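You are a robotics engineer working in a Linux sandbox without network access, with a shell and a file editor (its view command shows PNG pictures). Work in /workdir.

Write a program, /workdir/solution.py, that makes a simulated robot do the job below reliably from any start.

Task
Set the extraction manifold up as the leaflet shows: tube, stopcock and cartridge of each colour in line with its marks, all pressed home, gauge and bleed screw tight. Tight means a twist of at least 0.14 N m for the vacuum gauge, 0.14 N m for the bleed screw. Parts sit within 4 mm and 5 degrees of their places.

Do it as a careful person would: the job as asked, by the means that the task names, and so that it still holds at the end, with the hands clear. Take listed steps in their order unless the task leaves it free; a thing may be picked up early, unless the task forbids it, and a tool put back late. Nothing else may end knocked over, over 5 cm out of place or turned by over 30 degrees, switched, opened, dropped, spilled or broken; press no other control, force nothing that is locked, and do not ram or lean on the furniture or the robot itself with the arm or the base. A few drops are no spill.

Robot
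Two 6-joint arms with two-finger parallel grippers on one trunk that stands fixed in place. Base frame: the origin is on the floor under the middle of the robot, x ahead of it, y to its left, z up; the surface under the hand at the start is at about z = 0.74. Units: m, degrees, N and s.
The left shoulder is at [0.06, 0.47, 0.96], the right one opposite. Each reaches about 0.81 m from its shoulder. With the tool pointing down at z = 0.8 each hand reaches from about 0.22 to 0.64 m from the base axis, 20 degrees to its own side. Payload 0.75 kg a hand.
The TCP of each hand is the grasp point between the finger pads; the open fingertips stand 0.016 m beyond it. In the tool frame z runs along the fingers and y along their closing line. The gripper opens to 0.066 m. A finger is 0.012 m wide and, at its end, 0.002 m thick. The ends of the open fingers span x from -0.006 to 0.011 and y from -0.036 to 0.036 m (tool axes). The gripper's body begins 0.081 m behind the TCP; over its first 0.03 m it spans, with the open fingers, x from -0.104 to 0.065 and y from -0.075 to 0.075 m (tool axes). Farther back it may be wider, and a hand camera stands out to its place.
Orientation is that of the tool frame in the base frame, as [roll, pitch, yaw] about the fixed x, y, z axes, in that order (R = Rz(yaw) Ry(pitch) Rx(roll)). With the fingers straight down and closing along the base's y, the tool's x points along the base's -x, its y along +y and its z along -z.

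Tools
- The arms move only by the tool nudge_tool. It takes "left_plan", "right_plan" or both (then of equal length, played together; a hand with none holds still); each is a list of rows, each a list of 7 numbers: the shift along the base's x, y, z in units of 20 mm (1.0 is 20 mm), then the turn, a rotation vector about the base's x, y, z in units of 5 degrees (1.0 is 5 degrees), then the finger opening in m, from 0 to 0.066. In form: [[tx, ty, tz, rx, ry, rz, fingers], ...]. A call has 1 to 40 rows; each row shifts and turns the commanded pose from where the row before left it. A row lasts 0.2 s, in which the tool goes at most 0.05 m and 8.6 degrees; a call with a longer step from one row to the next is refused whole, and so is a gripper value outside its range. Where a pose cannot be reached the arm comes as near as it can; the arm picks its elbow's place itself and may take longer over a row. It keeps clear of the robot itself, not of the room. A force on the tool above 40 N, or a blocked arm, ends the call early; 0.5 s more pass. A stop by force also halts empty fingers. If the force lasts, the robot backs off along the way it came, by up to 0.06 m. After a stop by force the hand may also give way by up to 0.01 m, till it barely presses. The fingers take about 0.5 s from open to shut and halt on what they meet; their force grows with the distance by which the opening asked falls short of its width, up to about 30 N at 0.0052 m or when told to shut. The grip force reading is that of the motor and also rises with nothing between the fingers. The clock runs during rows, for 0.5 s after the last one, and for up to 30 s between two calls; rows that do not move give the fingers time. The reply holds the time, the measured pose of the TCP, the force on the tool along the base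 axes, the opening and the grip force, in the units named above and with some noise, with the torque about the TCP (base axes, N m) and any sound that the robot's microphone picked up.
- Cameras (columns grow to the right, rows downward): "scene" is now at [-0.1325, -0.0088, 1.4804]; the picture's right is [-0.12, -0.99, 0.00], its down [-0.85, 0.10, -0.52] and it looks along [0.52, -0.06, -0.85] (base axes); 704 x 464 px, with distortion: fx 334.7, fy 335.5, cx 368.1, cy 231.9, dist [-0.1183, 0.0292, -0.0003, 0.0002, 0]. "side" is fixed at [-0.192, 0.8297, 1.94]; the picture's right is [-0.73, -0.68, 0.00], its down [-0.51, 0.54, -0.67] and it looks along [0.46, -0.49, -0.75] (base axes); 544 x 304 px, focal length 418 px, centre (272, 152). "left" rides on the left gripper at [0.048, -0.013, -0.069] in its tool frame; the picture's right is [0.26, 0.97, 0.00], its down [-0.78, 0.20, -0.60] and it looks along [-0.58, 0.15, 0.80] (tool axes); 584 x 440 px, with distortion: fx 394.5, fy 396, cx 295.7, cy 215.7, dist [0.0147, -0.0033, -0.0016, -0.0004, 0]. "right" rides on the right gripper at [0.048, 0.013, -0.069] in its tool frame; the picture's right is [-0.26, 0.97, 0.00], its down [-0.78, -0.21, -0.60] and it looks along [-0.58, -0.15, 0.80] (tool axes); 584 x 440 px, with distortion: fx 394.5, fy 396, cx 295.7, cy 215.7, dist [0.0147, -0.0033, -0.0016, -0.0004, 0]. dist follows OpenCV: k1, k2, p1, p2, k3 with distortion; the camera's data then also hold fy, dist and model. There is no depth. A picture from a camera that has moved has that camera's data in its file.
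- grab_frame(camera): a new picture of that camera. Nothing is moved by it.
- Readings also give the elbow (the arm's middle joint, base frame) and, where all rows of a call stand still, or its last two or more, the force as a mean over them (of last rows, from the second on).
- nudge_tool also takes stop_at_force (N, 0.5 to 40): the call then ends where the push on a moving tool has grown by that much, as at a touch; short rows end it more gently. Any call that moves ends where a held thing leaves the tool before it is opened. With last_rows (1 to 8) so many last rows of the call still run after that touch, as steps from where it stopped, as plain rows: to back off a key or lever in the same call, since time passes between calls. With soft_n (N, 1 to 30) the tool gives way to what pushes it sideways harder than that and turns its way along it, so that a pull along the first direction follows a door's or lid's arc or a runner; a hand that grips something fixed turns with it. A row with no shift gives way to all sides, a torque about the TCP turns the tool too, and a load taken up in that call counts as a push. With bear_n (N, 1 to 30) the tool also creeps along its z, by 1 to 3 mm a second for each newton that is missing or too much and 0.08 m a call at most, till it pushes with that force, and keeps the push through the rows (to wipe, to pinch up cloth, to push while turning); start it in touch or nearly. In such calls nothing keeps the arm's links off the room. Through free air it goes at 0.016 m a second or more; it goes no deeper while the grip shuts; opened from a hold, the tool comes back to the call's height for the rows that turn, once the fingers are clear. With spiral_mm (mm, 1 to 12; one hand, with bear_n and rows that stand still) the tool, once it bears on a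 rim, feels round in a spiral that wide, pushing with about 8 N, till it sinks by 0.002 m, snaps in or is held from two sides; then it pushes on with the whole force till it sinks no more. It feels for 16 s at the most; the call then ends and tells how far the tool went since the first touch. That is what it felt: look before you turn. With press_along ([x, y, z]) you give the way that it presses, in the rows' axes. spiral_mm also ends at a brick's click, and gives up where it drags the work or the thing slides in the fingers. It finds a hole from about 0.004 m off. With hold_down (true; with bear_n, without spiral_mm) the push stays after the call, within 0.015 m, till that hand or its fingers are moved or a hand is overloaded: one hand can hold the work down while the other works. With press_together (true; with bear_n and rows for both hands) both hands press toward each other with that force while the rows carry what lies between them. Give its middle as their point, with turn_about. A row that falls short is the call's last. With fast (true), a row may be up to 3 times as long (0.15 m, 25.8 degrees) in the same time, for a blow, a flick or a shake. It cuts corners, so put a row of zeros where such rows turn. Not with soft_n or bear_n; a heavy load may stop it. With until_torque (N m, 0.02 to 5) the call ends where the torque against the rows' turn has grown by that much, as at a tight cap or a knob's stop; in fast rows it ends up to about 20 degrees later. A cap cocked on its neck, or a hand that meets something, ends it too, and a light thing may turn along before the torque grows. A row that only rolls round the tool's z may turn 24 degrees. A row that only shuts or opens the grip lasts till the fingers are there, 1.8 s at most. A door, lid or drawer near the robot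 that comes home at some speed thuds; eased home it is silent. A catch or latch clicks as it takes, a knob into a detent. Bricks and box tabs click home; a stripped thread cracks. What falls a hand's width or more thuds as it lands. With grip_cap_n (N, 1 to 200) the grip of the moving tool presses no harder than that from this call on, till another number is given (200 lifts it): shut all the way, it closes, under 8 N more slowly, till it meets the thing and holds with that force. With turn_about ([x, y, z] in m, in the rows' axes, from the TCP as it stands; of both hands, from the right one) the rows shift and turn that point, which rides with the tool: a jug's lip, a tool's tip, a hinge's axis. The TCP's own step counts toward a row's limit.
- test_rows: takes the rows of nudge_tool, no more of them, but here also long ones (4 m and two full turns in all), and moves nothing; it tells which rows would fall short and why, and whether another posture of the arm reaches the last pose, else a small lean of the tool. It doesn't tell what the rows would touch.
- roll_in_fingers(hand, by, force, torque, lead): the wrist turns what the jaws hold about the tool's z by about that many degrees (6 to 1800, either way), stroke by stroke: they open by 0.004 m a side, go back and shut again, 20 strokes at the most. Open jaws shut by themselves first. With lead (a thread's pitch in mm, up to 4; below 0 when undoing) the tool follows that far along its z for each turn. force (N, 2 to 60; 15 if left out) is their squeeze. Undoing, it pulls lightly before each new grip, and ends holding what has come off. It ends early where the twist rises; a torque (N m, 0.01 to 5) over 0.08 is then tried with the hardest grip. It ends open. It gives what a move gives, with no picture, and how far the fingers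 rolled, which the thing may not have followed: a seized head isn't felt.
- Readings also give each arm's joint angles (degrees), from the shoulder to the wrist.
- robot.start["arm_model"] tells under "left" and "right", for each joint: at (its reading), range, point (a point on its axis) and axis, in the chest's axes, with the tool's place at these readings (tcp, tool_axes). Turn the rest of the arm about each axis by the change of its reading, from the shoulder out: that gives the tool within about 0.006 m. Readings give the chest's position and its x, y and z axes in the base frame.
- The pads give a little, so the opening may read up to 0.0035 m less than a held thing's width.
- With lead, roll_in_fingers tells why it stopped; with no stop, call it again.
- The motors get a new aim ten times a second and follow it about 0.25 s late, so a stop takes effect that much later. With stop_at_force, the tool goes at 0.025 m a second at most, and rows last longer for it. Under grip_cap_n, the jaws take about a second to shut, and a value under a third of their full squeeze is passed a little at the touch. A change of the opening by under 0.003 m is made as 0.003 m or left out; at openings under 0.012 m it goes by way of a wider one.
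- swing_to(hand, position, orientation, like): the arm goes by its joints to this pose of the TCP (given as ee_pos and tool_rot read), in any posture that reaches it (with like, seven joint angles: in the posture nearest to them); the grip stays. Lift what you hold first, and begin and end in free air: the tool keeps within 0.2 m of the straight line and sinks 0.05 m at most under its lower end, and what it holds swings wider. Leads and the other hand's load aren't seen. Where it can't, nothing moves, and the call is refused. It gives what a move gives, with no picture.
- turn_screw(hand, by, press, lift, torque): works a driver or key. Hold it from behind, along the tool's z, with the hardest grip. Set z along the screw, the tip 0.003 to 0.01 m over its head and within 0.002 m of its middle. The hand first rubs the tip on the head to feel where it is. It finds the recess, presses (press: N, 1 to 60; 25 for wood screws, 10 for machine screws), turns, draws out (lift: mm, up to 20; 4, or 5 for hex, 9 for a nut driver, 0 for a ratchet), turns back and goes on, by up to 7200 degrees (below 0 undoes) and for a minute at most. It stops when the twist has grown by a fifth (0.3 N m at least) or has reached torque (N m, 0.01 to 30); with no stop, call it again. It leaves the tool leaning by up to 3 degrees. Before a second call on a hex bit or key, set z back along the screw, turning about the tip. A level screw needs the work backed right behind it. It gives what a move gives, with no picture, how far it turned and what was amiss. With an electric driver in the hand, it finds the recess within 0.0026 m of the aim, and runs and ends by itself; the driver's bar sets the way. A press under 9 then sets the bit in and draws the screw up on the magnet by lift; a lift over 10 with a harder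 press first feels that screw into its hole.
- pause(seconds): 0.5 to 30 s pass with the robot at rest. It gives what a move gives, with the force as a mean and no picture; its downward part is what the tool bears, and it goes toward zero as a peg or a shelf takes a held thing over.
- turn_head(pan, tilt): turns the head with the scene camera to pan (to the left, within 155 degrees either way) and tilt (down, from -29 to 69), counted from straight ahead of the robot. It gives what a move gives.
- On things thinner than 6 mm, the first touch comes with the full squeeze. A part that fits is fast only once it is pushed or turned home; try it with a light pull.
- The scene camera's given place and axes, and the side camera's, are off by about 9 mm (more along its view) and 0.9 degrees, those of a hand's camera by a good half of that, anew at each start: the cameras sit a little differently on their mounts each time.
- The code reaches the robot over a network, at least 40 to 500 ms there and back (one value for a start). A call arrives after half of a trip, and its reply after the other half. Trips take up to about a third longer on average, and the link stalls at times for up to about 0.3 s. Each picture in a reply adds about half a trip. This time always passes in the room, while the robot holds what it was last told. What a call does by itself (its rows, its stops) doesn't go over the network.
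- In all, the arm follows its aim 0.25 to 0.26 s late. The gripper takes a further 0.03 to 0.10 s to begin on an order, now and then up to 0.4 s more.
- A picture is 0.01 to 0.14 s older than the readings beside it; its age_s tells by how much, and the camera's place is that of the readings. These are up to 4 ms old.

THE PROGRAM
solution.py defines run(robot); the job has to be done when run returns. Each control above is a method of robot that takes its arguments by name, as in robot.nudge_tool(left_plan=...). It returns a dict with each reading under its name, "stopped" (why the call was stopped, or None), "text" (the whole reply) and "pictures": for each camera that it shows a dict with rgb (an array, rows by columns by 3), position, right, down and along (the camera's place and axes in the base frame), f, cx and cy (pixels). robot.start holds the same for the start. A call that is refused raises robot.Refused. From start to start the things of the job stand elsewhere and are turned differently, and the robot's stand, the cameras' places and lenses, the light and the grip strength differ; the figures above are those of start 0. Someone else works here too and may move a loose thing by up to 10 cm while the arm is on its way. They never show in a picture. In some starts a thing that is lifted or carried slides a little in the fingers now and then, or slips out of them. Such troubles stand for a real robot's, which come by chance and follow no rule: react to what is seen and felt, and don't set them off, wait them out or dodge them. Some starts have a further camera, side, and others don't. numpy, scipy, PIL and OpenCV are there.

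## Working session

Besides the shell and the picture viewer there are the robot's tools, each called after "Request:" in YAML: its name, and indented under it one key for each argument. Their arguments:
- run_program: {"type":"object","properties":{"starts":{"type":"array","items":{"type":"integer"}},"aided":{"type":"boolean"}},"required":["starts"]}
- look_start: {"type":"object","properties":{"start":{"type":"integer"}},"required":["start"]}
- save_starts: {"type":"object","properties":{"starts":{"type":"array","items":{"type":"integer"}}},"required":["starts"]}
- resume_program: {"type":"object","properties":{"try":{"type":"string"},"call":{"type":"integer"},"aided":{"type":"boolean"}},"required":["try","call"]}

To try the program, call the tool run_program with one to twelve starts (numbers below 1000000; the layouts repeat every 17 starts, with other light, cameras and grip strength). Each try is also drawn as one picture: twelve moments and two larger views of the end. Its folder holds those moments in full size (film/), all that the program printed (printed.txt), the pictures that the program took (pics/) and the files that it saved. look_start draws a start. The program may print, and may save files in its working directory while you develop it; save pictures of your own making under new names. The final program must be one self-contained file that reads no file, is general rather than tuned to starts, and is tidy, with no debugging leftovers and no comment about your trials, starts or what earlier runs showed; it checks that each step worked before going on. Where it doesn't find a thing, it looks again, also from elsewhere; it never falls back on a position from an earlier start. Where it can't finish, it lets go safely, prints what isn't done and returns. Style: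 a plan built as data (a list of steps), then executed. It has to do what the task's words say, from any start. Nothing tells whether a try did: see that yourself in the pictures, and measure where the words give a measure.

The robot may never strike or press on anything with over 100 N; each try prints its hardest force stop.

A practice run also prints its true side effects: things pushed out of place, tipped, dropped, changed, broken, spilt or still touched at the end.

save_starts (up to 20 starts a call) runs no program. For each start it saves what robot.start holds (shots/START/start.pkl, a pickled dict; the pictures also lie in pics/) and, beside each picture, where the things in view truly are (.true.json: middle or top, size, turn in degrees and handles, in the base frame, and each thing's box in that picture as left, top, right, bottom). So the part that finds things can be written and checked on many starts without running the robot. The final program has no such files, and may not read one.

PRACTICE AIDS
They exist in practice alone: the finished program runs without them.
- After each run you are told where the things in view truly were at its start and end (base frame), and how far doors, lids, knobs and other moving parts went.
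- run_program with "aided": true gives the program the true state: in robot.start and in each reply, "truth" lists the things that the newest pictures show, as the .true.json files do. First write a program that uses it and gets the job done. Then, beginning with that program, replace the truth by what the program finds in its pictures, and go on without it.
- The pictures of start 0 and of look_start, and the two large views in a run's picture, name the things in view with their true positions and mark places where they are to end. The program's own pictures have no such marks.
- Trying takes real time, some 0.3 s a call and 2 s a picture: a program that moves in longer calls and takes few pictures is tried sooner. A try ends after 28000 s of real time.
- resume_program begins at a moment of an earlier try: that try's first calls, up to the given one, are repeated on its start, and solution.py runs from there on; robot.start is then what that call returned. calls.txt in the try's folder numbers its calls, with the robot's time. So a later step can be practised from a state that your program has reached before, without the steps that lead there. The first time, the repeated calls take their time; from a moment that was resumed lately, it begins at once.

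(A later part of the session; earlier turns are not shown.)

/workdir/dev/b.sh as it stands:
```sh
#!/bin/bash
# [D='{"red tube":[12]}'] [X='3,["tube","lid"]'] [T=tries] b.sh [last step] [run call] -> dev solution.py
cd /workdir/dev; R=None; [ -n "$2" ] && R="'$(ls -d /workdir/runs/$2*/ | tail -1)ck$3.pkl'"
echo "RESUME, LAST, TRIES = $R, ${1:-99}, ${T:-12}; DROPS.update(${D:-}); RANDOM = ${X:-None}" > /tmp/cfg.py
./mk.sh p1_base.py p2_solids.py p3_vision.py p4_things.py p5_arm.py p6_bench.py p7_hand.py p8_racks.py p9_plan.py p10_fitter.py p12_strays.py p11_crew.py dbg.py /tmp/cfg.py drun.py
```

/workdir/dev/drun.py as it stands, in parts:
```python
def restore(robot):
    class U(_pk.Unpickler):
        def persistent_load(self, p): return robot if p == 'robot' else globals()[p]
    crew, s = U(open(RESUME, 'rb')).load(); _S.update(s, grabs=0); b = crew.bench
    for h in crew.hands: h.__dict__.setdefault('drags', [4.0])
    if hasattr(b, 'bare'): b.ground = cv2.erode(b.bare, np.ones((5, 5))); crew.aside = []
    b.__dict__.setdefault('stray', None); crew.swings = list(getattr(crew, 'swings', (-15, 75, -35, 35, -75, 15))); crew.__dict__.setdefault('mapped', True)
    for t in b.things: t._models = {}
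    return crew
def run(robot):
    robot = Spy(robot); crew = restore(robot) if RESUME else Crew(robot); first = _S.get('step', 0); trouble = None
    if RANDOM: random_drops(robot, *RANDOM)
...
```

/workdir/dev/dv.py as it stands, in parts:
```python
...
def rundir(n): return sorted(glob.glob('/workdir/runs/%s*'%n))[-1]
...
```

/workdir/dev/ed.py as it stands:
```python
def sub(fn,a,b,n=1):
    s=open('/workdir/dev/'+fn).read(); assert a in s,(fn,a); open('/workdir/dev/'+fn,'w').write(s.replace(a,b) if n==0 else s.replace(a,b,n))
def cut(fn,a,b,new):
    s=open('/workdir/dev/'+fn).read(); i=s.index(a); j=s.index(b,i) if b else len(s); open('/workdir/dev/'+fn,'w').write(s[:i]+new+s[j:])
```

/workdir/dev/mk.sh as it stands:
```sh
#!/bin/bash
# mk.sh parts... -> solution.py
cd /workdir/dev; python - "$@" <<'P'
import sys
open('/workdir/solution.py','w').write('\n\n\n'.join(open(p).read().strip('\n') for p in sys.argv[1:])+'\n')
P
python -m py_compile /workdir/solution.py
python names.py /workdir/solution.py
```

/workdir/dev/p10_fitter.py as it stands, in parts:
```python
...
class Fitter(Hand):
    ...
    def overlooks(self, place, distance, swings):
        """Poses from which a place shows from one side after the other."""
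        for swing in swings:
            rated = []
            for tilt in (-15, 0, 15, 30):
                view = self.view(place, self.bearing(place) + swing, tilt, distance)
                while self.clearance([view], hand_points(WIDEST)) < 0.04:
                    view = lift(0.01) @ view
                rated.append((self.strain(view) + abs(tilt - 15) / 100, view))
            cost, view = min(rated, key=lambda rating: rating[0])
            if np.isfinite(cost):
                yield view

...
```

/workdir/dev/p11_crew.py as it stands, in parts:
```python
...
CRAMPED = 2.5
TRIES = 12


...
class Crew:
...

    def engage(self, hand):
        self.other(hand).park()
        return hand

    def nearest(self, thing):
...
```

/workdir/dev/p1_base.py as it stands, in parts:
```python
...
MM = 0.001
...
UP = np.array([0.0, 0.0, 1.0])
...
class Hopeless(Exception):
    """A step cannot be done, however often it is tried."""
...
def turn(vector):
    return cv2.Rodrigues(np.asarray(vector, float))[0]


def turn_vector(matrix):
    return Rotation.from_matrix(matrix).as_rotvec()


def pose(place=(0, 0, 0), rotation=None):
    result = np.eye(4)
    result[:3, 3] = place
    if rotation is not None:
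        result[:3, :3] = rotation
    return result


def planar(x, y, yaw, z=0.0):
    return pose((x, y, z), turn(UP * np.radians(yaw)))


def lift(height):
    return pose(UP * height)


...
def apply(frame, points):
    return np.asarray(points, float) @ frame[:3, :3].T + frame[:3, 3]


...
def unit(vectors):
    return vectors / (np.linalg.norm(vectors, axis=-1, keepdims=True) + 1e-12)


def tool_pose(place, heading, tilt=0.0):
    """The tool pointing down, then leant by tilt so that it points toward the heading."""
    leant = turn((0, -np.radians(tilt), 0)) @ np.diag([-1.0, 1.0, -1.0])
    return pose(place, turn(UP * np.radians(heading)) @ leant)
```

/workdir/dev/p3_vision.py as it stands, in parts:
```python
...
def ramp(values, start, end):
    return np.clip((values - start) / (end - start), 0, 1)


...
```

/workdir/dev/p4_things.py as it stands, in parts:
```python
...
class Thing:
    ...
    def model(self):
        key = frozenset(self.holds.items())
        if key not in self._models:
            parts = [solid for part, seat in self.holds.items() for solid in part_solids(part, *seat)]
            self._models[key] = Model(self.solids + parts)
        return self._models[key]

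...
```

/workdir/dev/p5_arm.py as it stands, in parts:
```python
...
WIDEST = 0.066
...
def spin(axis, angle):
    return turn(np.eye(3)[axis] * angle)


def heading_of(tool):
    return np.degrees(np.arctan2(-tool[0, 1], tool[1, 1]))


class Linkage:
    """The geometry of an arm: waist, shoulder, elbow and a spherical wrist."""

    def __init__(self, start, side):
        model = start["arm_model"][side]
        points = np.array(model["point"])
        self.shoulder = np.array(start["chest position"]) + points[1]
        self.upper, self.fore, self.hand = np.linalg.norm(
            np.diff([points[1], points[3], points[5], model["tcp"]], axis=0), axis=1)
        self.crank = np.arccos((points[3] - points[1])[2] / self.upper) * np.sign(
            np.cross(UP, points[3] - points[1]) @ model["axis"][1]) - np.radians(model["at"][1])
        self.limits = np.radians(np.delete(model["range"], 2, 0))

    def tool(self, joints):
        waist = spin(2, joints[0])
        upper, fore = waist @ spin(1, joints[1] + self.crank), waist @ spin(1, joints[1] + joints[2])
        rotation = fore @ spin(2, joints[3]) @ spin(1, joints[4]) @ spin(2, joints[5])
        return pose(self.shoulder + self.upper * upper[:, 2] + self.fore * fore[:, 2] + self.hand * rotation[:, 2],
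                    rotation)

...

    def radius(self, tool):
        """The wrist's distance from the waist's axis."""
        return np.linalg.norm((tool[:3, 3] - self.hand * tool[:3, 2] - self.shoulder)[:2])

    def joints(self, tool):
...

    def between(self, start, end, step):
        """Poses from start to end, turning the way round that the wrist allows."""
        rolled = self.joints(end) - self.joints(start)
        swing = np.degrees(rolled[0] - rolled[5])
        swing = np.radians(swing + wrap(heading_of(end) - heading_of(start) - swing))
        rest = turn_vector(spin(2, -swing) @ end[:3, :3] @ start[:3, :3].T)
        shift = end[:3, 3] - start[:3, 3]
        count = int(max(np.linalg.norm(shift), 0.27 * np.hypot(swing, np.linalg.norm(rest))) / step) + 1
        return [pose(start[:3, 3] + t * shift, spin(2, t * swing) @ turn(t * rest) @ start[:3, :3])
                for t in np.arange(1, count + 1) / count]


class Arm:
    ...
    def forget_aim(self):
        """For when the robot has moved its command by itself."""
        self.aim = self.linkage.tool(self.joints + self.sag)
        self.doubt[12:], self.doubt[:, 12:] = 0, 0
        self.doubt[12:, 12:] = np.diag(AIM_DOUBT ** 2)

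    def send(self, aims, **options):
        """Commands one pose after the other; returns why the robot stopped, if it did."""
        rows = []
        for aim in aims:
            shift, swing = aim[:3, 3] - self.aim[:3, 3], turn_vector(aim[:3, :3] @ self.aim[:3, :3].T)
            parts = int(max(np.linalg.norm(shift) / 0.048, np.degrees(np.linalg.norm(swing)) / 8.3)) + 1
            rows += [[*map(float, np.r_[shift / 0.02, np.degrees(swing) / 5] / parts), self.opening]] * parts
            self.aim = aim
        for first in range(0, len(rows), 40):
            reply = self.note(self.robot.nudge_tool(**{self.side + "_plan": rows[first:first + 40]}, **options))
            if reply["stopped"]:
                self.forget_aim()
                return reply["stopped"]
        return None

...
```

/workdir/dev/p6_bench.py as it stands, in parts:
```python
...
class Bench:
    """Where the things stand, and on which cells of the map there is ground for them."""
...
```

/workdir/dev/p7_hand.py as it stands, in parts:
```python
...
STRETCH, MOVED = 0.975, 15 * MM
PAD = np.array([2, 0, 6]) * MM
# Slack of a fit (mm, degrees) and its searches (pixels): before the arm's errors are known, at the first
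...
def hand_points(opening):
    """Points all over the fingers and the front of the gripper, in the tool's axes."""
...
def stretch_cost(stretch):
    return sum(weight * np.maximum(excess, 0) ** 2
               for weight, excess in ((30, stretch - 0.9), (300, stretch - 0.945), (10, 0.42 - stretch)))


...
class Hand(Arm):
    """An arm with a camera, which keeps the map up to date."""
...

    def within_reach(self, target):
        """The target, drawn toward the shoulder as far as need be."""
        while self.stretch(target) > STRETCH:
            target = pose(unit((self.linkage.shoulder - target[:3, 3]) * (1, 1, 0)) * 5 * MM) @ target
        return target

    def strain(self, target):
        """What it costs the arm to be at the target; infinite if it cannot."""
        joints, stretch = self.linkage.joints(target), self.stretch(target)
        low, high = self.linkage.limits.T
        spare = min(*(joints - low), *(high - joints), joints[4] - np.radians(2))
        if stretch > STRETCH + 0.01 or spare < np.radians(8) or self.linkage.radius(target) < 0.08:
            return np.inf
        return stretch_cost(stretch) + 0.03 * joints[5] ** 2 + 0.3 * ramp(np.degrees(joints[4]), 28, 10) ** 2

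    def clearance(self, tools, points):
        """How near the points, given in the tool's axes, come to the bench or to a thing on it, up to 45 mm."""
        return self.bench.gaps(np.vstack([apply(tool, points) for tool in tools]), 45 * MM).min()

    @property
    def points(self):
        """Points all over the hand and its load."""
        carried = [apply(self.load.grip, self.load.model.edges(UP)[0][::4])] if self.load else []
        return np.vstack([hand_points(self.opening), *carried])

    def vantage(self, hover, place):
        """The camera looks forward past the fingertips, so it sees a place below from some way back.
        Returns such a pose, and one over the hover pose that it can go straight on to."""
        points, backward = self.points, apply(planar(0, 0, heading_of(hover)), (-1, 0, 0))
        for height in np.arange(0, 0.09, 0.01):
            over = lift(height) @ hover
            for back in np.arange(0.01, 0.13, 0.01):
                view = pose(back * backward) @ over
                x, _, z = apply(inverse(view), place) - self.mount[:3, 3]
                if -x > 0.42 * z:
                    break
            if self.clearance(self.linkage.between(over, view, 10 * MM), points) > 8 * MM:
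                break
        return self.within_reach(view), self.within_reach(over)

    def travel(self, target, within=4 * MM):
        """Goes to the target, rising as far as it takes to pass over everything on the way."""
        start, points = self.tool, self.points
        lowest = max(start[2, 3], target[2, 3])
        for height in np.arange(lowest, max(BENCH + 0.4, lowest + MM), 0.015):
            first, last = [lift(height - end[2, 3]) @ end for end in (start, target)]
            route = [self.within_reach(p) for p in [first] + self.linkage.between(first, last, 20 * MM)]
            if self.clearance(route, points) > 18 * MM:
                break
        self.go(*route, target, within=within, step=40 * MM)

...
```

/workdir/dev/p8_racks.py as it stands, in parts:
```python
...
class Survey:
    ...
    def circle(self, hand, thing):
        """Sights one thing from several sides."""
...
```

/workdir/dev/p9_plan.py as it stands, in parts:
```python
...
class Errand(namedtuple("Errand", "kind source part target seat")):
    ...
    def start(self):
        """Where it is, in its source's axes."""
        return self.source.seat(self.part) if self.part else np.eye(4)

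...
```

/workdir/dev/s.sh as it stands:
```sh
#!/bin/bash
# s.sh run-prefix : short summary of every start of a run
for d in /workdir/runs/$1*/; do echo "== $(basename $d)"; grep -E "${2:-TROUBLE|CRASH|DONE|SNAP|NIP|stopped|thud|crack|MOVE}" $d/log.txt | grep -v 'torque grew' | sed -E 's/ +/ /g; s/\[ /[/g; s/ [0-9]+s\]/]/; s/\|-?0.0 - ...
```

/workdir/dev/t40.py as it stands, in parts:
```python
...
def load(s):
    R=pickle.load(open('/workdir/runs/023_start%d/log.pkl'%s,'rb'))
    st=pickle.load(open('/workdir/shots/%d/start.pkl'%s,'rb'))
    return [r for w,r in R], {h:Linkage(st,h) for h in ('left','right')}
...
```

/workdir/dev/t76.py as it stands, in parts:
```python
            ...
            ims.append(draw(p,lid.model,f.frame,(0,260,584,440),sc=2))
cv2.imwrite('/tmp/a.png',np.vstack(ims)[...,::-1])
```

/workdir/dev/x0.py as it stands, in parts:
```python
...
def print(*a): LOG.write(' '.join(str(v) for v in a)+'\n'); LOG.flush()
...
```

```bash
cd /workdir/runs; ls 047_start76 | grep -v -E '^(ck|p[0-9])' ; grep -m3 -h "out of reach" 047_start76/calls.txt 047_start78/calls.txt | cut -c1-600; grep -h -o "out of reach.*" 04[4-7]*/log.txt 036*/log.txt | sed -E 's/[0-9.]+/N/g' | cut -c1-130 | sort | uniq -c | sort -rn | head; grep -c "out of reach" 047*/log.txt 036*/log.txt 044*/log.txt | tr '\n' ' '; cd ../dev; python - <<'E'
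import pickle,glob,numpy as np
s=pickle.load(open(glob.glob('/workdir/shots/*/start.pkl')[0],'rb'))
print(s['arm_model']['right']['range'], s['arm_model']['right']['at']); print(s['text'][:1500])
E
sed -n 1090,1100p ../runs/047_start68/log.txt | cut -c1-260
```

```text
calls.txt
film
film.png
fits.pkl
log.txt
pics
printed.txt
solution.py
    319 out of reach, approached as far as the arm can: row N (row N: joint N at its end (N is at the shoulder); short by N m and N degree
    191 out of reach, approached as far as the arm can: row N (row N: the arm is stretched; short by N m and N degrees)
    119 out of reach, approached as far as the arm can: row N (row N: joint N, N at its end (N is at the shoulder); short by N m and N deg
     55 out of reach, approached as far as the arm can: row N (row N: the arm would meet the robot's body; short by N m and N degrees)
     17 out of reach, approached as far as the arm can: row N (row N: the arm can't take that pose from this posture; short by N m and N d
      5 out of reach, approached as far as the arm can: row N (row N: the arm is stretched; short by N m and N degrees) hardest press of b
      1 out of reach, approached as far as the arm can: row N (row N: the arm would meet the robot's body; short by N m and N degrees) sto
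047_start68/log.txt:193 047_start70/log.txt:0 047_start71/log.txt:0 047_start72/log.txt:0 047_start73/log.txt:0 047_start74/log.txt:0 047_start75/log.txt:46 047_start76/log.txt:299 047_start77/log.txt:118 047_start78/log.txt:0 047_start79/log.txt:51 047_start80/log.txt:0 036_start34/log.txt:0 036_start35/log.txt:0 036_start37/log.txt:0 036_start39/log.txt:0 036_start40/log.txt:0 036_start41/log.txt:0 036_start42/log.txt:0 036_start43/log.txt:0 036_start45/log.txt:0 036_start46/log.txt:0 036_start47/log.txt:0 036_start49/log.txt:0 044_start69/log.txt:0 [[-175.0, 175.0], [-104.0, 70.0], [0.0, 0.0], [2.0, 178.0], [-175.0, 175.0], [-105.0, 126.0], [-175.0, 175.0]] [51.82, 16.7, 0.0, 81.38, 0.04, 82.53, 51.67]
clock: 0.0
left_ee_pos: [0.2617, 0.1255, 1.0764]
left_tool_rot: [179.4, -0.3, 179.9]
left_contact_force: [-0.4, -0.2, 0.6]
left_torque: [-0.03, 0.01, -0.01]
left_grip_width: 0.0661
left_finger_force: 0.0
left_joint angles: [59.6, 8.4, 0.0, 76.2, 0.0, 96.1, 59.5]
left_elbow: [0.1118, 0.3811, 1.248]
right_ee_pos: [0.3309, -0.1257, 0.9882]
right_tool_rot: [-179.5, -0.4, -179.9]
right_contact_force: [0.0, -0.5, -0.1]
right_torque: [-0.02, 0.01, 0.02]
right_grip_width: 0.0661
right_finger_force: 0.0
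right_joint angles: [51.8, 16.7, 0.0, 81.4, 0.0, 82.5, 51.7]
right_elbow: [0.1479, -0.3571, 1.2301]
chest position: [0.0, -0.0002, 0.9602]
chest axes: [[1.0, -0.0002, 0.0], [0.0002, 1.0, 0.0], [0.0, 0.0, 1.0]]
head pan, tilt: [0.1, 52.9]
[518 1362s]     nudge r 40 go<travel<approach<insert  F [1.  0.8 4.6] w10.7 z851.7 right hand out of reach, approached as far as the arm can: row 40 (row 40: the arm can't take that pose from this posture; short by 0.007 m and 3.0 de
[519 1363s]     nudge r 10 go<travel<approach<insert  F [2.3 1.8 2. ] w10.7 z851.9 right hand out of reach, approached as far as the arm can: row 1 (row 1: the arm can't take that pose from this posture; short by 0.007 m and 4.0 degr
[519 1363s]       miss [  2.3 -69.9  13.8] [-0.8 18.1 30.9]
[520 1364s]     nudge r 16 go<travel<approach<insert  F [2.3 0.9 0.8] w10.7 z850.7 right hand out of reach, approached as far as the arm can: row 1 (row 1: the arm can't take that pose from this posture; short by 0.019 m and 6.0 degr
[520 1364s]       miss [  0.4 -70.   12.6] [-0.9 18.5 31.3]
[521 1365s]     nudge r 21 go<travel<approach<insert  F [-0.3  1.2  1.9] w10.7 z849.1 right hand out of reach, approached as far as the arm can: row 1 (row 1: the arm can't take that pose from this posture; short by 0.009 m and 7.0 degr
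[521 1365s]       miss [ -2.5 -67.3  10.9] [-0.4 19.3 32. ]
[522 1372s]     nudge r 30 go<travel<approach<insert  F [ 6.5  4.  -4.9] w10.7 z833.5
[522 1372s]       miss [-72.9 -98.2  -2.2] [-13.4  25.3  19.3]
[523 1377s]     nudge r 19 go<travel<approach<insert  F [0.9 0.8 3.7] w10.7 z825.2
[523 1377s]       miss [-60.2 -33.1  -9.2] [-8.8 12.4  9.4]
```

```bash
cd /workdir/dev && cat > e_body.py <<'E'
import pickle, signal
def run(robot):
    signal.alarm(600)
    b = Bench(robot); L, h = Hand(robot, 'left', b), Hand(robot, 'right', b)
    g = np.random.default_rng(0); out = []
    while len(out) < 500:
        a = g.uniform(0, 6.28); lean = np.radians(g.uniform(0, 56))
        t = pose((g.uniform(0.2, 0.45), g.uniform(-0.65, 0.15), g.uniform(0.75, 0.85)), turn(lean * np.array([np.cos(a), np.sin(a), 0])) @ tool_pose((0, 0, 0), g.uniform(-180, 180))[:3, :3])
        if not np.isfinite(h.strain(t)) or abs(h.linkage.joints(t)[3]) > 2.1: continue
        last, rows = h.tool, []
        for j in np.linspace(h.joints, h.linkage.joints(t), 21)[1:]:
            p = h.linkage.tool(j); rows.append([*map(float, np.r_[(p - last)[:3, 3] / 0.02, np.degrees(turn_vector(p[:3, :3] @ last[:3, :3].T)) / 5]), 0.03]); last = p
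        try: text = robot.test_rows(right_plan=rows)['text']
        except robot.Refused as e: text = 'REFUSED ' + str(e)
        out.append((t, text)); pickle.dump((out, robot.start['arm_model'], robot.start['chest position']), open('body.pkl', 'wb'))
E
./mk.sh p1_base.py p2_solids.py p3_vision.py p4_things.py p5_arm.py p6_bench.py p7_hand.py e_body.py 2>&1 | tail -2
```

```text
UNDEFINED {'log': 1109, 'fmt': 1109, '_who': 1274}
```

Request:
run_program:
  starts: [79]
  aided: true

```text
start 79: the program ran to its end; ended at 134 s after 500 calls; force stops 0; side effects: none; picture: runs/048_start79/film.png
truly, at the start (base frame, m): manifold tank middle [0.39, -0.026, 0.787], turned 5.0 degrees; tube carrier middle [0.44, 0.419, 0.782], turned -149.0 degrees; manifold lid middle [0.283, -0.255, 0.765], turned -95.0 degrees; red collection tube middle [0.302, 0.153, 0.781], turned -105.0 degrees; yellow collection tube middle [0.331, 0.26, 0.781], turned -105.0 degrees; green collection tube middle [0.292, 0.117, 0.781], turned -105.0 degrees; blue collection tube middle [0.321, 0.224, 0.781], turned -105.0 degrees; purple collection tube middle [0.312, 0.189, 0.781], turned -105.0 degrees; red stopcock middle [0.411, -0.302, 0.766], turned -104.0 degrees; red cartridge middle [0.557, 0.227, 0.781], turned -86.0 degrees; yellow stopcock middle [0.401, -0.337, 0.766], turned -104.0 degrees; yellow cartridge middle [0.564, 0.116, 0.781], turned -86.0 degrees; green stopcock middle [0.429, -0.23, 0.766], turned -104.0 degrees; green cartridge middle [0.56, 0.19, 0.781], turned -86.0 degrees; blue stopcock middle [0.392, -0.373, 0.766], turned -104.0 degrees; blue cartridge middle [0.555, 0.264, 0.781], turned -86.0 degrees
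truly, at the end (base frame, m): manifold tank middle [0.39, -0.026, 0.787], turned 5.0 degrees; tube carrier middle [0.44, 0.419, 0.782], turned -149.0 degrees; manifold lid middle [0.283, -0.255, 0.765], turned -95.0 degrees; red collection tube middle [0.302, 0.153, 0.781], turned -105.0 degrees; yellow collection tube middle [0.331, 0.26, 0.781], turned -105.0 degrees; green collection tube middle [0.292, 0.117, 0.781], turned -105.0 degrees; blue collection tube middle [0.321, 0.224, 0.781], turned -105.0 degrees; purple collection tube middle [0.312, 0.189, 0.781], turned -105.0 degrees; red stopcock middle [0.411, -0.302, 0.766], turned -104.0 degrees; red cartridge middle [0.557, 0.227, 0.781], turned -86.0 degrees; yellow stopcock middle [0.401, -0.337, 0.766], turned -104.0 degrees; yellow cartridge middle [0.564, 0.116, 0.781], turned -86.0 degrees; green stopcock middle [0.429, -0.23, 0.766], turned -104.0 degrees; green cartridge middle [0.56, 0.19, 0.781], turned -86.0 degrees; blue stopcock middle [0.392, -0.373, 0.766], turned -104.0 degrees; blue cartridge middle [0.555, 0.264, 0.781], turned -86.0 degrees
```

```bash
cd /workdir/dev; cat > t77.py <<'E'
from fl import *
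import collections
out,am,ch=pickle.load(open(rundir('048_start79')+'/body.pkl','rb'))
print(collections.Counter(re.sub(r'[-0-9.]+','N',t)[:230] for _,t in out).most_common(5))
L=Linkage({'arm_model':am,'chest position':ch},'right'); print(L.shoulder,L.upper,L.fore,L.hand)
rows=[]
for t,text in out:
    bad='body' in text
    w=apply(t,-UP*L.hand); P=apply(t,hand_points(0.03))
    rows.append((bad,t,w,P,text))
print(sum(r[0] for r in rows))
for bad,t,w,P,text in sorted([r for r in rows if r[0]],key=lambda r:-r[3][:,0].min())[:14]:
    print('tcp',t[:3,3].round(3),'wrist',w.round(3),'minx',P[P[:,0].argmin()].round(3),np.degrees(L.joints(t)).round(0),re.findall(r'rows? [\d, to-]+',text)[:2],re.findall(r'short by [\d.]+',text)[:1])
im=np.full((500,1400,3),255,'uint8')
for bad,t,w,P,text in rows:
    for k,(a,b) in enumerate(((w[0],w[2]-0.75),(P[P[:,0].argmin()][0],P[P[:,0].argmin()][2]-0.7))):
        cv2.circle(im,(int(50+k*700+a*1300),int(480-b*1300)),3,(0,0,255) if bad else (0,160,0),-1)
for k in range(2):
    for x in np.arange(0,0.5,0.05): cv2.putText(im,'%.2f'%x,(int(40+k*700+x*1300),495),0,0.35,(0,0,0))
    for z in np.arange(0,0.35,0.05): cv2.putText(im,'%.2f'%(z+0.75-0.05*k),(k*700,int(480-z*1300)),0,0.35,(0,0,0))
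cv2.imwrite('/tmp/a.png',im)
E
python t77.py
```

```text
[('every row is in reach', 410), ("right hand would fall short: row N (row N: the arm would meet the robot's body; short by N m and N degrees; no clear posture reaches the last pose from here; it does with the tool turned by [N, N, N] degrees about the base axes)", 28), ("right hand would fall short: row N, N (row N: the arm would meet the robot's body; short by N m and N degrees; no clear posture reaches the last pose from here; it does with the tool turned by [N, N, N] degrees about the base axes", 11), ('right hand would fall short: row N, N, N, N, N, N, N, N, N, N (row N: the arm would meet the other arm; short by N m and N degrees; another posture of the arm reaches the last pose)', 6), ('right hand would fall short: row N, N, N, N, N, N, N, N, N, N, N, N (row N: the arm would meet the other arm; short by N m and N degrees; another posture of the arm reaches the last pose)', 6)]
[ 0.06 -0.47  0.96] 0.30583180017781014 0.2999743489033687 0.19980913392535388
60
tcp [ 0.204 -0.546  0.776] wrist [ 0.337 -0.516  0.922] minx [ 0.185 -0.558  0.775] [  -9.   25.  135.  -17.   61. -129.] ['row 20 ', 'row 20'] ['short by 0.005']
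tcp [ 0.206 -0.502  0.774] wrist [ 0.363 -0.479  0.896] minx [ 0.183 -0.51   0.779] [ -2.  32. 130.  -9.  70. -78.] ['row 20 ', 'row 20'] ['short by 0.009']
tcp [ 0.204 -0.199  0.769] wrist [ 0.328 -0.257  0.915] minx [ 0.181 -0.205  0.764] [ 39.  32. 122.  46.  59. -93.] ['row 19, 20 ', 'row 19'] ['short by 0.014']
tcp [ 0.216 -0.069  0.759] wrist [ 0.282 -0.102  0.944] minx [ 0.176 -0.071  0.849] [ 59.  37. 101.  30.  48.  76.] ['row 20 ', 'row 20'] ['short by 0.008']
tcp [ 0.207 -0.551  0.817] wrist [ 0.283 -0.526  1.   ] minx [ 0.166 -0.511  0.911] [-14.   3. 146. -15.  53. -55.] ['row 20 ', 'row 20'] ['short by 0.011']
tcp [ 0.202 -0.504  0.792] wrist [ 0.282 -0.595  0.951] minx [ 0.165 -0.581  0.861] [-29.  17. 141.  14.  58.   3.] ['row 20 ', 'row 20'] ['short by 0.014']
tcp [ 0.334 -0.485  0.803] wrist [ 0.218 -0.591  0.926] minx [ 0.164 -0.502  0.822] [-37.  20. 152.  94.  51.  53.] ['row 20 ', 'row 20'] ['short by 0.007']
tcp [ 0.288 -0.217  0.78 ] wrist [ 0.171 -0.189  0.939] minx [ 0.164 -0.167  0.862] [  68.   24.  131.  -66.   41. -156.] ['row 20 ', 'row 20'] ['short by 0.018']
tcp [ 0.207 -0.532  0.831] wrist [ 0.286 -0.49   1.01 ] minx [ 0.164 -0.498  0.926] [ -5.   0. 146. -17.  58. -56.] ['row 20 ', 'row 20'] ['short by 0.009']
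tcp [ 0.236 -0.327  0.774] wrist [ 0.24  -0.319  0.974] minx [ 0.158 -0.315  0.85 ] [ 40.  10. 146.  -2.  27. 155.] ['row 20 ', 'row 20'] ['short by 0.009']
tcp [ 0.221 -0.529  0.762] wrist [ 0.235 -0.57   0.958] minx [ 0.156 -0.583  0.833] [-30.  10. 152.  18.  28.  -1.] ['row 20 ', 'row 20'] ['short by 0.018']
tcp [ 0.223 -0.186  0.78 ] wrist [ 0.244 -0.154  0.976] minx [ 0.153 -0.157  0.859] [ 60.  24. 117.   1.  50.  -3.] ['row 20 ', 'row 20'] ['short by 0.017']
tcp [ 0.232 -0.048  0.774] wrist [ 0.231 -0.031  0.973] minx [ 0.151 -0.042  0.874] [ 69.  39.  89.  -2.  57. -38.] ['row 20 ', 'row 20'] ['short by 0.018']
tcp [0.225 0.031 0.793] wrist [ 0.219 -0.071  0.965] minx [0.149 0.01  0.894] [ 68.  34. 101.  31.  18.  -8.] ['row 20 ', 'row 20'] ['short by 0.008']
```

View /tmp/a.png

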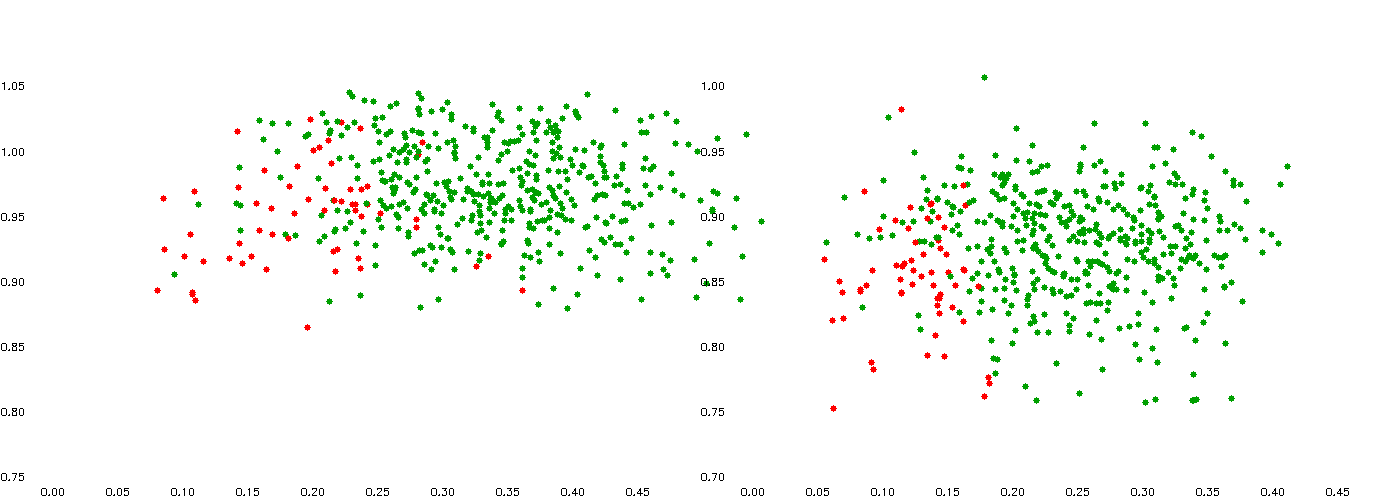

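```bash
cd /workdir/dev && cat > t77.py <<'E'
from fl import *
out,am,ch=pickle.load(open(rundir('048_start79')+'/body.pkl','rb'))
L=Linkage({'arm_model':am,'chest position':ch},'right')
out=[o for o in out if 'other arm' not in o[1]]
bad=np.array(['body' in t for _,t in out]); P=np.array([apply(t,hand_points(0.03)) for t,_ in out]); res=[]
for a,b,r in product(np.arange(.16,.21,.01),np.arange(.8,.95,.01),np.arange(.08,.19,.01)):
    p=(((P[...,0]<a)&(P[...,2]<b))|(np.linalg.norm(P[...,:2]-L.shoulder[:2],axis=2)<r)).any(1)
    res.append((4*(bad&~p).sum()+(p&~bad).sum(),(bad&~p).sum(),(p&~bad).sum(),round(a,2),round(b,2),round(r,2)))
for r in sorted(res)[:6]: print(r)
E
python t77.py; cd ../runs; sed -n '/^\[572 /,/^\[575 /p' 047_start77/log.txt | cut -c1-200 | head -14; echo; sed -n '/^\[47[6-9] /,/^\[488 .*TROUBLE/p' 047_start77/log.txt | cut -c1-170 | tail -22
```

```text
(np.int64(13), np.int64(0), np.int64(13), np.float64(0.19), np.float64(0.83), np.float64(0.11))
(np.int64(14), np.int64(1), np.int64(10), np.float64(0.19), np.float64(0.82), np.float64(0.11))
(np.int64(15), np.int64(0), np.int64(15), np.float64(0.19), np.float64(0.83), np.float64(0.12))
(np.int64(16), np.int64(0), np.int64(16), np.float64(0.19), np.float64(0.84), np.float64(0.11))
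(np.int64(16), np.int64(1), np.int64(12), np.float64(0.19), np.float64(0.82), np.float64(0.12))
(np.int64(16), np.int64(1), np.int64(12), np.float64(0.19), np.float64(0.83), np.float64(0.1))
[572 1236s]     nudge r 8 go<rise<fetch<retrieve  F [-0.9 -1.7 -5.6] w10.8 z820.1
[572 1236s]       miss [-0.3 -1.2 -0.8] [-0.4  0.3 -0.3]
[573 1236s]    fit p201 regard_load<fetch<retrieve<recover s0.78 w0.47 d1.36 n79 ch [-0.2 -0.1 -0. ] [-0.1  0.5 -2.4]
[574 1242s]     nudge r 28 go<travel<approach<insert  F [-1.2  0.   2.9] w10.8 z892.6
[574 1242s]       miss [-3.  -1.2 -3.1] [-0.2  0.7  0. ]
[575 1242s]    fit p202 regard_load<look<approach<insert s0.77 w0.50 d1.33 n85 ch [ 0.1 -0.1 -0.2] [-0.   0.4 -3.6]

[478 1087s]       miss [-0.4 -1.4 -6.5] [-0.5  0.3 -0.2]
[479 1087s]    fit p165 glance<check_part<insert<deliver s0.86 w0.83 d0.32 n430 ch [ 0.2  0.1 -0.4] [-0.2  0.1  0.1]
[479 1087s]    fit p165 check_part<insert<deliver<fit s0.82 w0.75 d1.89 n63 ch [-0.1  0.1  0.1] [-0.1  0.1 -0.9]
[479 1087s] CHECK stopcock (-0.1 0.1 0.1|-0.1 0.1 -0.9) s0.82
[479 1087s]    TRUE yellow stopcock in lid [-40.9  -4.9 127. ] yaw 0.0 tilts 0 0 foot [0.849, 0.885] base [0.363, -0.035, 0.832] -74.0
[480 1089s]     nudge r 5 go<rise<insert<deliver  F [-1.1 -1.7 -5.3] w22.7 z925.1
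[480 1089s]       miss [-0.4 -0.5 -1.2] [ 0.  -0.   0.1]
[480 1089s] CK 480 step 9
[480 1089s] ===== green stopcock right cost 0.14 tilt 10 head 90 turns 0 0
[481 1094s]     nudge r 17 go<travel<approach<fetch  F [1.4 2.2 3.9] w22.7 z849.7
[481 1094s]       miss [1.  1.5 1.7] [ 0.4 -0.4  0.1]
[482 1094s]    fit p166 find<look<approach<fetch s0.97 w0.93 d0.56 n303 ch [-0.3 -0.2 -0.3] [ 0.1 -0.1 -0. ]
[483 1096s]     nudge r 8 go<line_up<approach<fetch  F [1.9 2.5 4.1] w22.7 z817.4
[483 1096s]       miss [ 0.7  1.1 -0.3] [ 0.1 -0.  -0. ]
[484 1096s]    fit p167 glance<look<line_up<approach s0.95 w0.93 d0.36 n261 ch [-0.4 -0.   0.1] [-0.   0.   0.1]
[485 1098s]     nudge r 6 go<line_up<approach<fetch  F [-1.5 -1.5 16.5] w22.1 z789.5
[485 1098s]       miss [3.5 3.2 6.8] [ 0.8 -0.8 -0.2]
[486 1098s]    fit p168 glance<look<line_up<approach s0.94 w0.90 d0.28 n315 ch [-0.   0.2  0.1] [ 0.1  0.1 -0.1]
[487 1100s]     nudge r 3 go<line_up<approach<fetch  F [-3.5 -3.1 17.2] w22.4 z789.5
[487 1100s]       miss [3.5 3.  6.7] [ 0.8 -0.8 -0.1]
[488 1100s]    fit p169 glance<look<line_up<approach s0.93 w0.87 d0.29 n310 ch [-0.1  0.1 -0. ] [0.1 0.1 0. ]
[488 1100s] TROUBLE Trouble the right hand does not get into line with the stopcock rack @ line_up:1796<approach:1785<fetch:1824<fit:2488
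```

```bash
cd /workdir/dev && cat > /tmp/e.py <<'E'
from ed import *
sub('p5_arm.py','''        self.limits = np.radians(np.delete(model["range"], 2, 0))
''','''        self.limits = np.radians(np.delete(model["range"], 2, 0) + np.array([8, -8]))
        self.limits[3], self.limits[4, 0] = np.radians((-120, 120)), np.radians(10)
''')
sub('p5_arm.py','''    """The geometry of an arm: waist, shoulder, elbow and a spherical wrist."""
''','''    """The geometry of an arm: waist, shoulder, elbow and a spherical wrist. Its limits leave a margin, and
    keep the wrist from flipping over."""
''')
sub('p5_arm.py','''    def radius(self, tool):
        """The wrist's distance from the waist's axis."""
        return np.linalg.norm((tool[:3, 3] - self.hand * tool[:3, 2] - self.shoulder)[:2])
''','''    def excess(self, joints):
        """How far each joint is beyond its limits."""
        return joints - np.clip(joints, *self.limits.T)
''')
sub('p5_arm.py','''    def between(self, start, end, step):
''','''    def route(self, start, end):
        """Poses from start to end: on a straight line if the joints allow it, and else by the joints."""
        line = self.between(start, end, 20 * MM)
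        joints = np.array([self.joints(tool) for tool in [start] + line])
        if np.abs(self.excess(joints)).max() < np.radians(2) and np.abs(np.diff(joints, axis=0)).max() < np.radians(20):
            return [start] + line
        count = int(np.abs(joints[-1] - joints[0]).max() / np.radians(4)) + 2
        return [self.tool(between) for between in np.linspace(joints[0], joints[-1], count)]

    def between(self, start, end, step):
''')
sub('p5_arm.py','''            if reply["stopped"]:
                self.forget_aim()
                return reply["stopped"]
''','''            if reply["stopped"] or "out of reach" in reply["text"]:
                self.forget_aim()
                return reply["stopped"] or "out of reach"
''')
cut('p7_hand.py','    def within_reach(self, target):','    def clearance(','''    def within_reach(self, target):
        """The target, drawn toward the shoulder, set more upright and rolled back as far as need be."""
        for _ in range(120):
            excess = self.linkage.excess(self.linkage.joints(target))
            if self.stretch(target) > STRETCH:
                target = pose(unit((self.linkage.shoulder - target[:3, 3]) * (1, 1, 0)) * 5 * MM) @ target
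            elif excess[3:].any():
                swing = np.cross(UP, target[:3, 2]) if excess[3:5].any() else UP * np.sign(excess[5])
                target = pose(target[:3, 3], turn(0.03 * unit(swing)) @ target[:3, :3])
            else:
                break
        return target

    def strain(self, target):
        """What it costs the arm to be at the target; infinite if it cannot, or if the hand would meet the robot."""
        joints, stretch = self.linkage.joints(target), self.stretch(target)
        if stretch > STRETCH + 0.01 or self.linkage.excess(joints).any():
            return np.inf
        if target[0, 3] < 0.4:
            points = apply(target, hand_points(0.03))
            on_base = (points[:, 0] < BASE_FRONT) & (points[:, 2] < BASE_TOP)
            if on_base.any() or np.linalg.norm(points[:, :2] - self.linkage.shoulder[:2], axis=1).min() < PEDESTAL:
                return np.inf
        return stretch_cost(stretch) + 0.03 * joints[5] ** 2 + 0.3 * ramp(np.degrees(joints[4]), 28, 10) ** 2

''')
sub('p7_hand.py','''PAD = np.array''','''# What the robot keeps its hands out of: its base, and a radius round each arm's pedestal.
BASE_FRONT, BASE_TOP, PEDESTAL = 0.195, 0.835, 0.12
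PAD = np.array''')
sub('p7_hand.py','''            first, last = [lift(height - end[2, 3]) @ end for end in (start, target)]
            route = [self.within_reach(p) for p in [first] + self.linkage.between(first, last, 20 * MM)]
''','''            ends = [self.within_reach(lift(height - end[2, 3]) @ end) for end in (start, target)]
            route = [self.within_reach(tool) for tool in self.linkage.route(*ends)]
''')
sub('p10_fitter.py','''                while self.clearance([view], hand_points(WIDEST)) < 0.04:
                    view = lift(0.01) @ view
''','''                for _ in range(15):
                    if self.clearance([view], hand_points(WIDEST)) < 0.04:
                        view = lift(0.01) @ view
''')
sub('p11_crew.py','''    def engage(self, hand):
''','''    def engage(self, hand):
        if hand.reply["clock"] > TIME_LIMIT:
            raise Hopeless("it has taken too long")
''')
sub('p11_crew.py','TRIES = 12\n','TRIES, TIME_LIMIT = 12, 5000\n')
sub('drun.py','''def run(robot):
''','''def _alarm(*a): raise RuntimeError('watchdog')
def run(robot):
    import signal; signal.signal(signal.SIGALRM, _alarm); signal.alarm(int(WATCH))
''')
sub('drun.py','''    for t in b.things: t._models = {}
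''','''    for t in b.things: t._models = {}
    for h in crew.hands:
        if h.linkage.limits[4, 0] < 0: h.linkage.limits += np.radians([8, -8]); h.linkage.limits[3], h.linkage.limits[4, 0] = np.radians((-120, 120)), np.radians(10)
''')
sub('b.sh','RANDOM = ','WATCH = ${WD:-3600}; RANDOM = ')
E
PYTHONPATH=. python /tmp/e.py; grep -n "radius(\|while " p*.py; sed -n '/^\[575 /p' ../runs/047_start77/log.txt | cut -c1-150; python m.py 047_start77 2 1.0 201 202
```

```text
p10_fitter.py:323:        while len(twists) < 9 and np.mean(twists[-2:]) < TIGHT or len(twists) < 2:
p10_fitter.py:345:        while rated:
p11_crew.py:23:    """Both hands, of which one works while the other is parked."""
p11_crew.py:113:        while True:
p11_crew.py:156:            while seen is None:
p12_strays.py:82:    those that best explain what the views show, while it rests on something."""
p6_bench.py:95:            while group:
p9_plan.py:201:        while node >= count:
[575 1242s]    fit p202 regard_load<look<approach<insert s0.77 w0.50 d1.33 n85 ch [ 0.1 -0.1 -0.2] [-0.   0.4 -3.6]
[575 1242s]    fit p202 find<look<approach<insert s0.55 w0.55 d4.07 n6 ch [ 0.9 -1.   0.1] [-0. -0. -0.]
[575 1242s]    fit p202 find<look<approach<insert s0.07 w0.07 d8.09 n40 ch [ 0.1 -0.2  0. ] [ 0.  -0.  -0.1]
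[575 1242s]    fit p202 find<look<approach<insert s0.06 w0.04 d7.52 n26 ch [-0.2  1.4 -0.1] [-0.  -0.   0.3]
[575 1242s]    fit p202 find<look<approach<insert s0.04 w0.02 d5.15 n180 ch [-5.8 -0.3 -0.1] [ 0.  -0.  -0.2]
[575 1242s] TROUBLE Lost the stopcock rack was not found @ look:1257<approach:1783<insert:1878<deliver:2499<retrieve:2589<recover:2616
[575 1242s] CK 575 step 9
```

View /tmp/a.png

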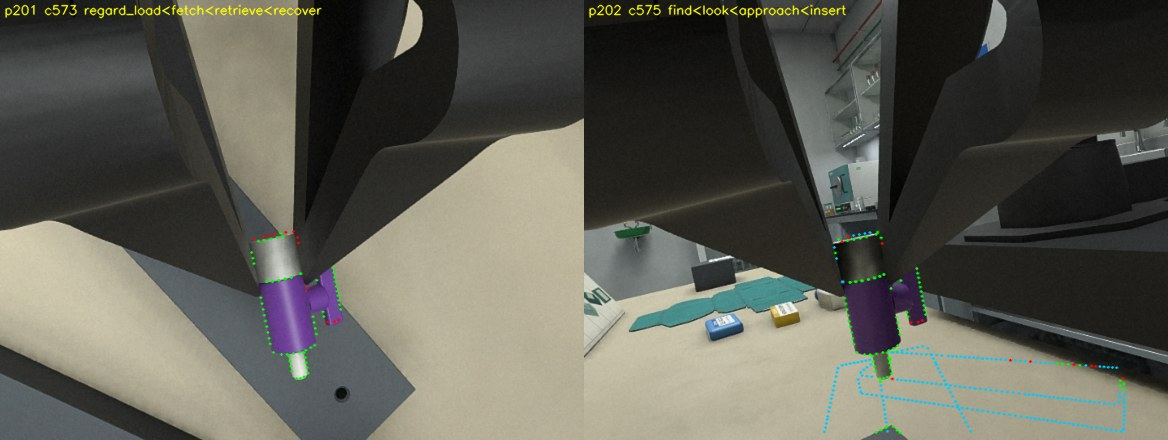

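```bash
cd /workdir/dev && cat > /tmp/e.py <<'E'
from ed import *
sub('p7_hand.py','''        """The camera looks forward past the fingertips, so it sees a place below from some way back.
        Returns such a pose, and one over the hover pose that it can go straight on to."""
        points, backward = self.points, apply(planar(0, 0, heading_of(hover)), (-1, 0, 0))
''','''        """The camera looks forward past the fingertips, so it sees a place below from some way back, and with
        the tool not too flat. Returns such a pose, and one over the hover pose that it can go straight on to."""
        points, backward = self.points, apply(planar(0, 0, heading_of(hover)), (-1, 0, 0))
        steeper = pose(rotation=spin(1, max(np.arcsin(-hover[:3, 2] @ backward) - np.radians(32), 0)))
''')
sub('p7_hand.py','view = pose(back * backward) @ over\n','view = pose(back * backward) @ over @ steeper\n')
E
PYTHONPATH=. python /tmp/e.py; for s in 73 78; do W=200 ./s.sh 047_start$s 'stopcock' | grep -E 'DROPS|=====|CHECK|FOUND|RESCUE|TROUBLE|SPOT' | sed 's/ @ .*//' | cut -c1-150 | tail -17; done; grep -h "in lid" ../runs/047_start78/log.txt | grep "red stop" | cut -c1-90 | head -3
```

```text
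[497] RESCUE right cost 2.06 to stopcock rack (37.0 0.0 8.0 0.0) grip (-5.2 -0.0 34.7|-171.0 -0.4 -56.1) tool (482.4 -354.2 768.2|-75.4 103.0 19.3) le
[499] TROUBLE Lost the yellow stopcock was not found
[505] FOUND yellow stopcock (496.5 -322.3 766.0|98.8 34.0 -57.6) lean 98 centre [0.489 -0.338 0.762]
[505] RESCUE right cost 2.04 to stopcock rack (37.0 0.0 8.0 45.0) grip (-3.5 1.0 36.2|18.2 125.4 -9.2) tool (482.9 -356.0 764.3|-123.7 -92.4 -64.3) le
[515] TROUBLE Trouble the yellow stopcock is not between the fingers
[520] FOUND yellow stopcock (482.4 -307.4 745.9|42.2 -79.5 17.3) lean 90 centre [0.47 -0.32 0.745]
[520] RESCUE right cost 1.23 to stopcock rack (0.0 0.0 8.0 0.0) grip (7.4 2.2 41.7|159.1 23.8 -65.2) tool (450.1 -333.5 753.9|-145.2 -51.4 -60.1) lean
[564] CHECK stopcock (0.4 -0.1 0.5|-0.2 0.6 -0.8) s0.84
[569] FOUND yellow stopcock (522.3 -289.4 748.8|0.7 -0.3 -103.8) lean 1 centre [0.52 -0.289 0.766]
[569] ===== yellow stopcock right cost 0.09 tilt 20 head 115 turns -1 0
[591] CHECK stopcock (0.2 0.0 0.4|0.1 0.3 1.3) s0.86
[592] ===== green stopcock right cost 0.08 tilt 10 head 115 turns 0 0
[619] CHECK stopcock (-0.1 0.1 -0.2|-0.2 0.3 0.5) s0.80
[620] ===== blue stopcock right cost 0.04 tilt 10 head 102 turns 0 0
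[643] CHECK stopcock (0.4 0.1 0.1|0.0 0.1 0.2) s0.63
[644] ===== purple stopcock right cost 0.03 tilt 0 head 102 turns 0 0
[668] CHECK stopcock (0.3 -0.1 0.1|-0.1 0.1 -0.1) s0.78
[550] TROUBLE Trouble the right hand does not get into line with the purple stopcock
[555] FOUND purple stopcock (371.4 -246.3 744.9|121.2 -21.5 -121.7) lean 90 centre [0.354 -0.243 0.744]
[579] FOUND purple stopcock (398.6 -471.9 745.6|36.2 81.4 -9.4) lean 89 centre [0.413 -0.482 0.745]
[579] RESCUE right cost 0.98 to stopcock rack (-37.0 0.0 8.0 0.0) grip (-7.2 2.3 41.7|21.3 134.7 -8.6) tool (434.7 -492.6 754.2|-35.1 -131.2 -14.5) le
[605] CHECK stopcock (-0.2 -0.2 0.1|-0.2 -0.3 1.3) s0.91
[610] FOUND purple stopcock (397.3 -274.8 747.5|-0.3 -0.7 -85.8) lean 1 centre [0.395 -0.275 0.765]
[610] ===== purple stopcock right cost 0.12 tilt 0 head 90 turns 2 0
[639] CHECK stopcock (0.2 -0.1 0.3 -0.9) s0.84
[640] ===== blue stopcock right cost 0.10 tilt 0 head 78 turns 0 0
[672] CHECK stopcock (0.2 -0.1 0.1|0.0 -0.3 0.0) s0.88
[673] ===== green stopcock right cost 0.11 tilt 0 head 78 turns 0 0
[699] CHECK stopcock (0.1 -0.1 -0.0|-0.0 -0.3 0.5) s0.88
[700] ===== yellow stopcock right cost 0.11 tilt 0 head 78 turns 0 0
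[736] CHECK stopcock (0.0 -0.0 -0.1|0.1 -0.2 -0.0) s0.88
[749] TROUBLE Trouble the yellow stopcock does not snap home
[750] ===== red stopcock right cost 0.12 tilt 0 head 90 turns 0 0
[776] CHECK stopcock (0.0 -0.0 -0.1|0.1 -0.1 -0.3) s0.69
[767 1762s]    TRUE red stopcock in lid [-73.1  -4.2 141. ] yaw 25.0 tilts 0 0 foot [0.863
[769 1764s]    TRUE red stopcock in lid [-72.1  -4.1 133. ] yaw 25.0 tilts 0 0 foot [0.855
[771 1767s]    TRUE red stopcock in lid [-72.1  -4.1 128. ] yaw 25.0 tilts 0 1 foot [0.85,
```

```bash
cd /workdir/dev; grep -c "GRAB HEARD" ../runs/047*/log.txt | tr '\n' ' '; python t56.py 047_start70 047_start73 047_start78 | grep -E 'TOP|TUG|047'; grep -h -o "heard: [a-z ]*" ../runs/047*/log.txt | sort | uniq -c; sed -n '/^\[722 /,/^\[736 /p' ../runs/047_start78/log.txt | grep -v -E "fit p|miss" | cut -c1-150 | tail -16
```

```text
../runs/047_start68/log.txt:0 ../runs/047_start70/log.txt:0 ../runs/047_start71/log.txt:0 ../runs/047_start72/log.txt:0 ../runs/047_start73/log.txt:0 ../runs/047_start74/log.txt:0 ../runs/047_start75/log.txt:0 ../runs/047_start76/log.txt:0 ../runs/047_start77/log.txt:0 ../runs/047_start78/log.txt:0 ../runs/047_start79/log.txt:0 ../runs/047_start80/log.txt:0 047_start70
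  red cartridge    l t0 (-0.2,0.2)6.7/5 P10 (0.0,0.3)6.4/4 P16 (-0.1,0.2)3.8/1 P21 (0.1,0.3)2.3/0 P26 (-2.7,-0.1)0.7/0 TOP TOP TOP | end tilt 0
047_start73
  purple cartridge l t28 (-0.2,-0.4)5.5 P10 (-0.5,0.1)1.0 P16 (-0.5,0.0)-0.1 P21 (-0.9,0.1)0.1 P26 (0.4,0.0)0.2 TOP TOP TOP | end 
047_start78
  yellow stopcock  r t0 (-0.1,0.5)0.7/1 P10 (0.1,0.4)0.4/1 P16 (0.2,0.2)0.1/0 P21 (0.2,0.3)-1.6/0 P26 (0.1,0.0)-1.7/0 TOP TOP TOP | end tilt 0 yaw 0.0
     71 heard: snap
      1 heard: snap stopped in row 
[727 1692s] PUSH 16 False
[728 1692s] load (0.2 0.2 0.1|0.0 0.1 0.2) slid (0.3 0.7 0.8|0.1 -0.2 1.2)
[728 1692s]    TRUE yellow stopcock in lid [-40.7  -4.7 127. ] yaw 0.0 tilts 0 0 foot [0.849, 0.885] base [0.28, -0.051, 0.832] 82.0
[729 1695s]     nudge r 6 push<snap_in<insert<deliver  F [ 2.4  2.1 22.3] w10.6 z881.0
[729 1695s] PUSH 21 False
[730 1695s] load (0.2 0.3 -1.6|-0.6 0.3 0.3) slid (0.5 0.7 1.4|-0.5 -0.1 1.6)
[730 1695s]    TRUE yellow stopcock in lid [-40.7  -4.7 127. ] yaw 0.0 tilts 0 0 foot [0.849, 0.885] base [0.28, -0.051, 0.832] 82.0
[731 1697s]     nudge r 6 push<snap_in<insert<deliver  F [ 1.2  4.  23.8] w10.6 z875.5
[731 1697s] PUSH 26 False
[732 1697s] SLIDE glance<snap_in<insert<deliver (0.1 0.3 5.2|-1.5 0.4 0.1) s0.69
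[732 1697s] load (0.1 0.0 -1.7|-1.4 0.8 0.3) slid (0.4 0.3 6.6|-2.0 0.3 1.7)
[732 1697s]    TRUE yellow stopcock in lid [-40.7  -4.7 127. ] yaw 0.0 tilts 0 0 foot [0.849, 0.885] base [0.28, -0.051, 0.832] 82.0
[733 1699s]     nudge r 2 ease<snap_in<insert<deliver  F [ 3.1  4.8 -4.8] w10.6 z875.1
[733 1699s]    TRUE yellow stopcock in lid [-40.7  -4.7 127. ] yaw 0.0 tilts 0 0 foot [0.849, 0.885] base [0.28, -0.051, 0.832] 82.0
[734 1700s]     nudge r 1 grip<let_go<insert<deliver  F [ 3.5  3.8 -2.4] w22.6 z875.2
[735 1702s]     nudge r 5 go<rise<let_go<insert  F [-0.9 -0.4 -6.5] w22.6 z899.6
```

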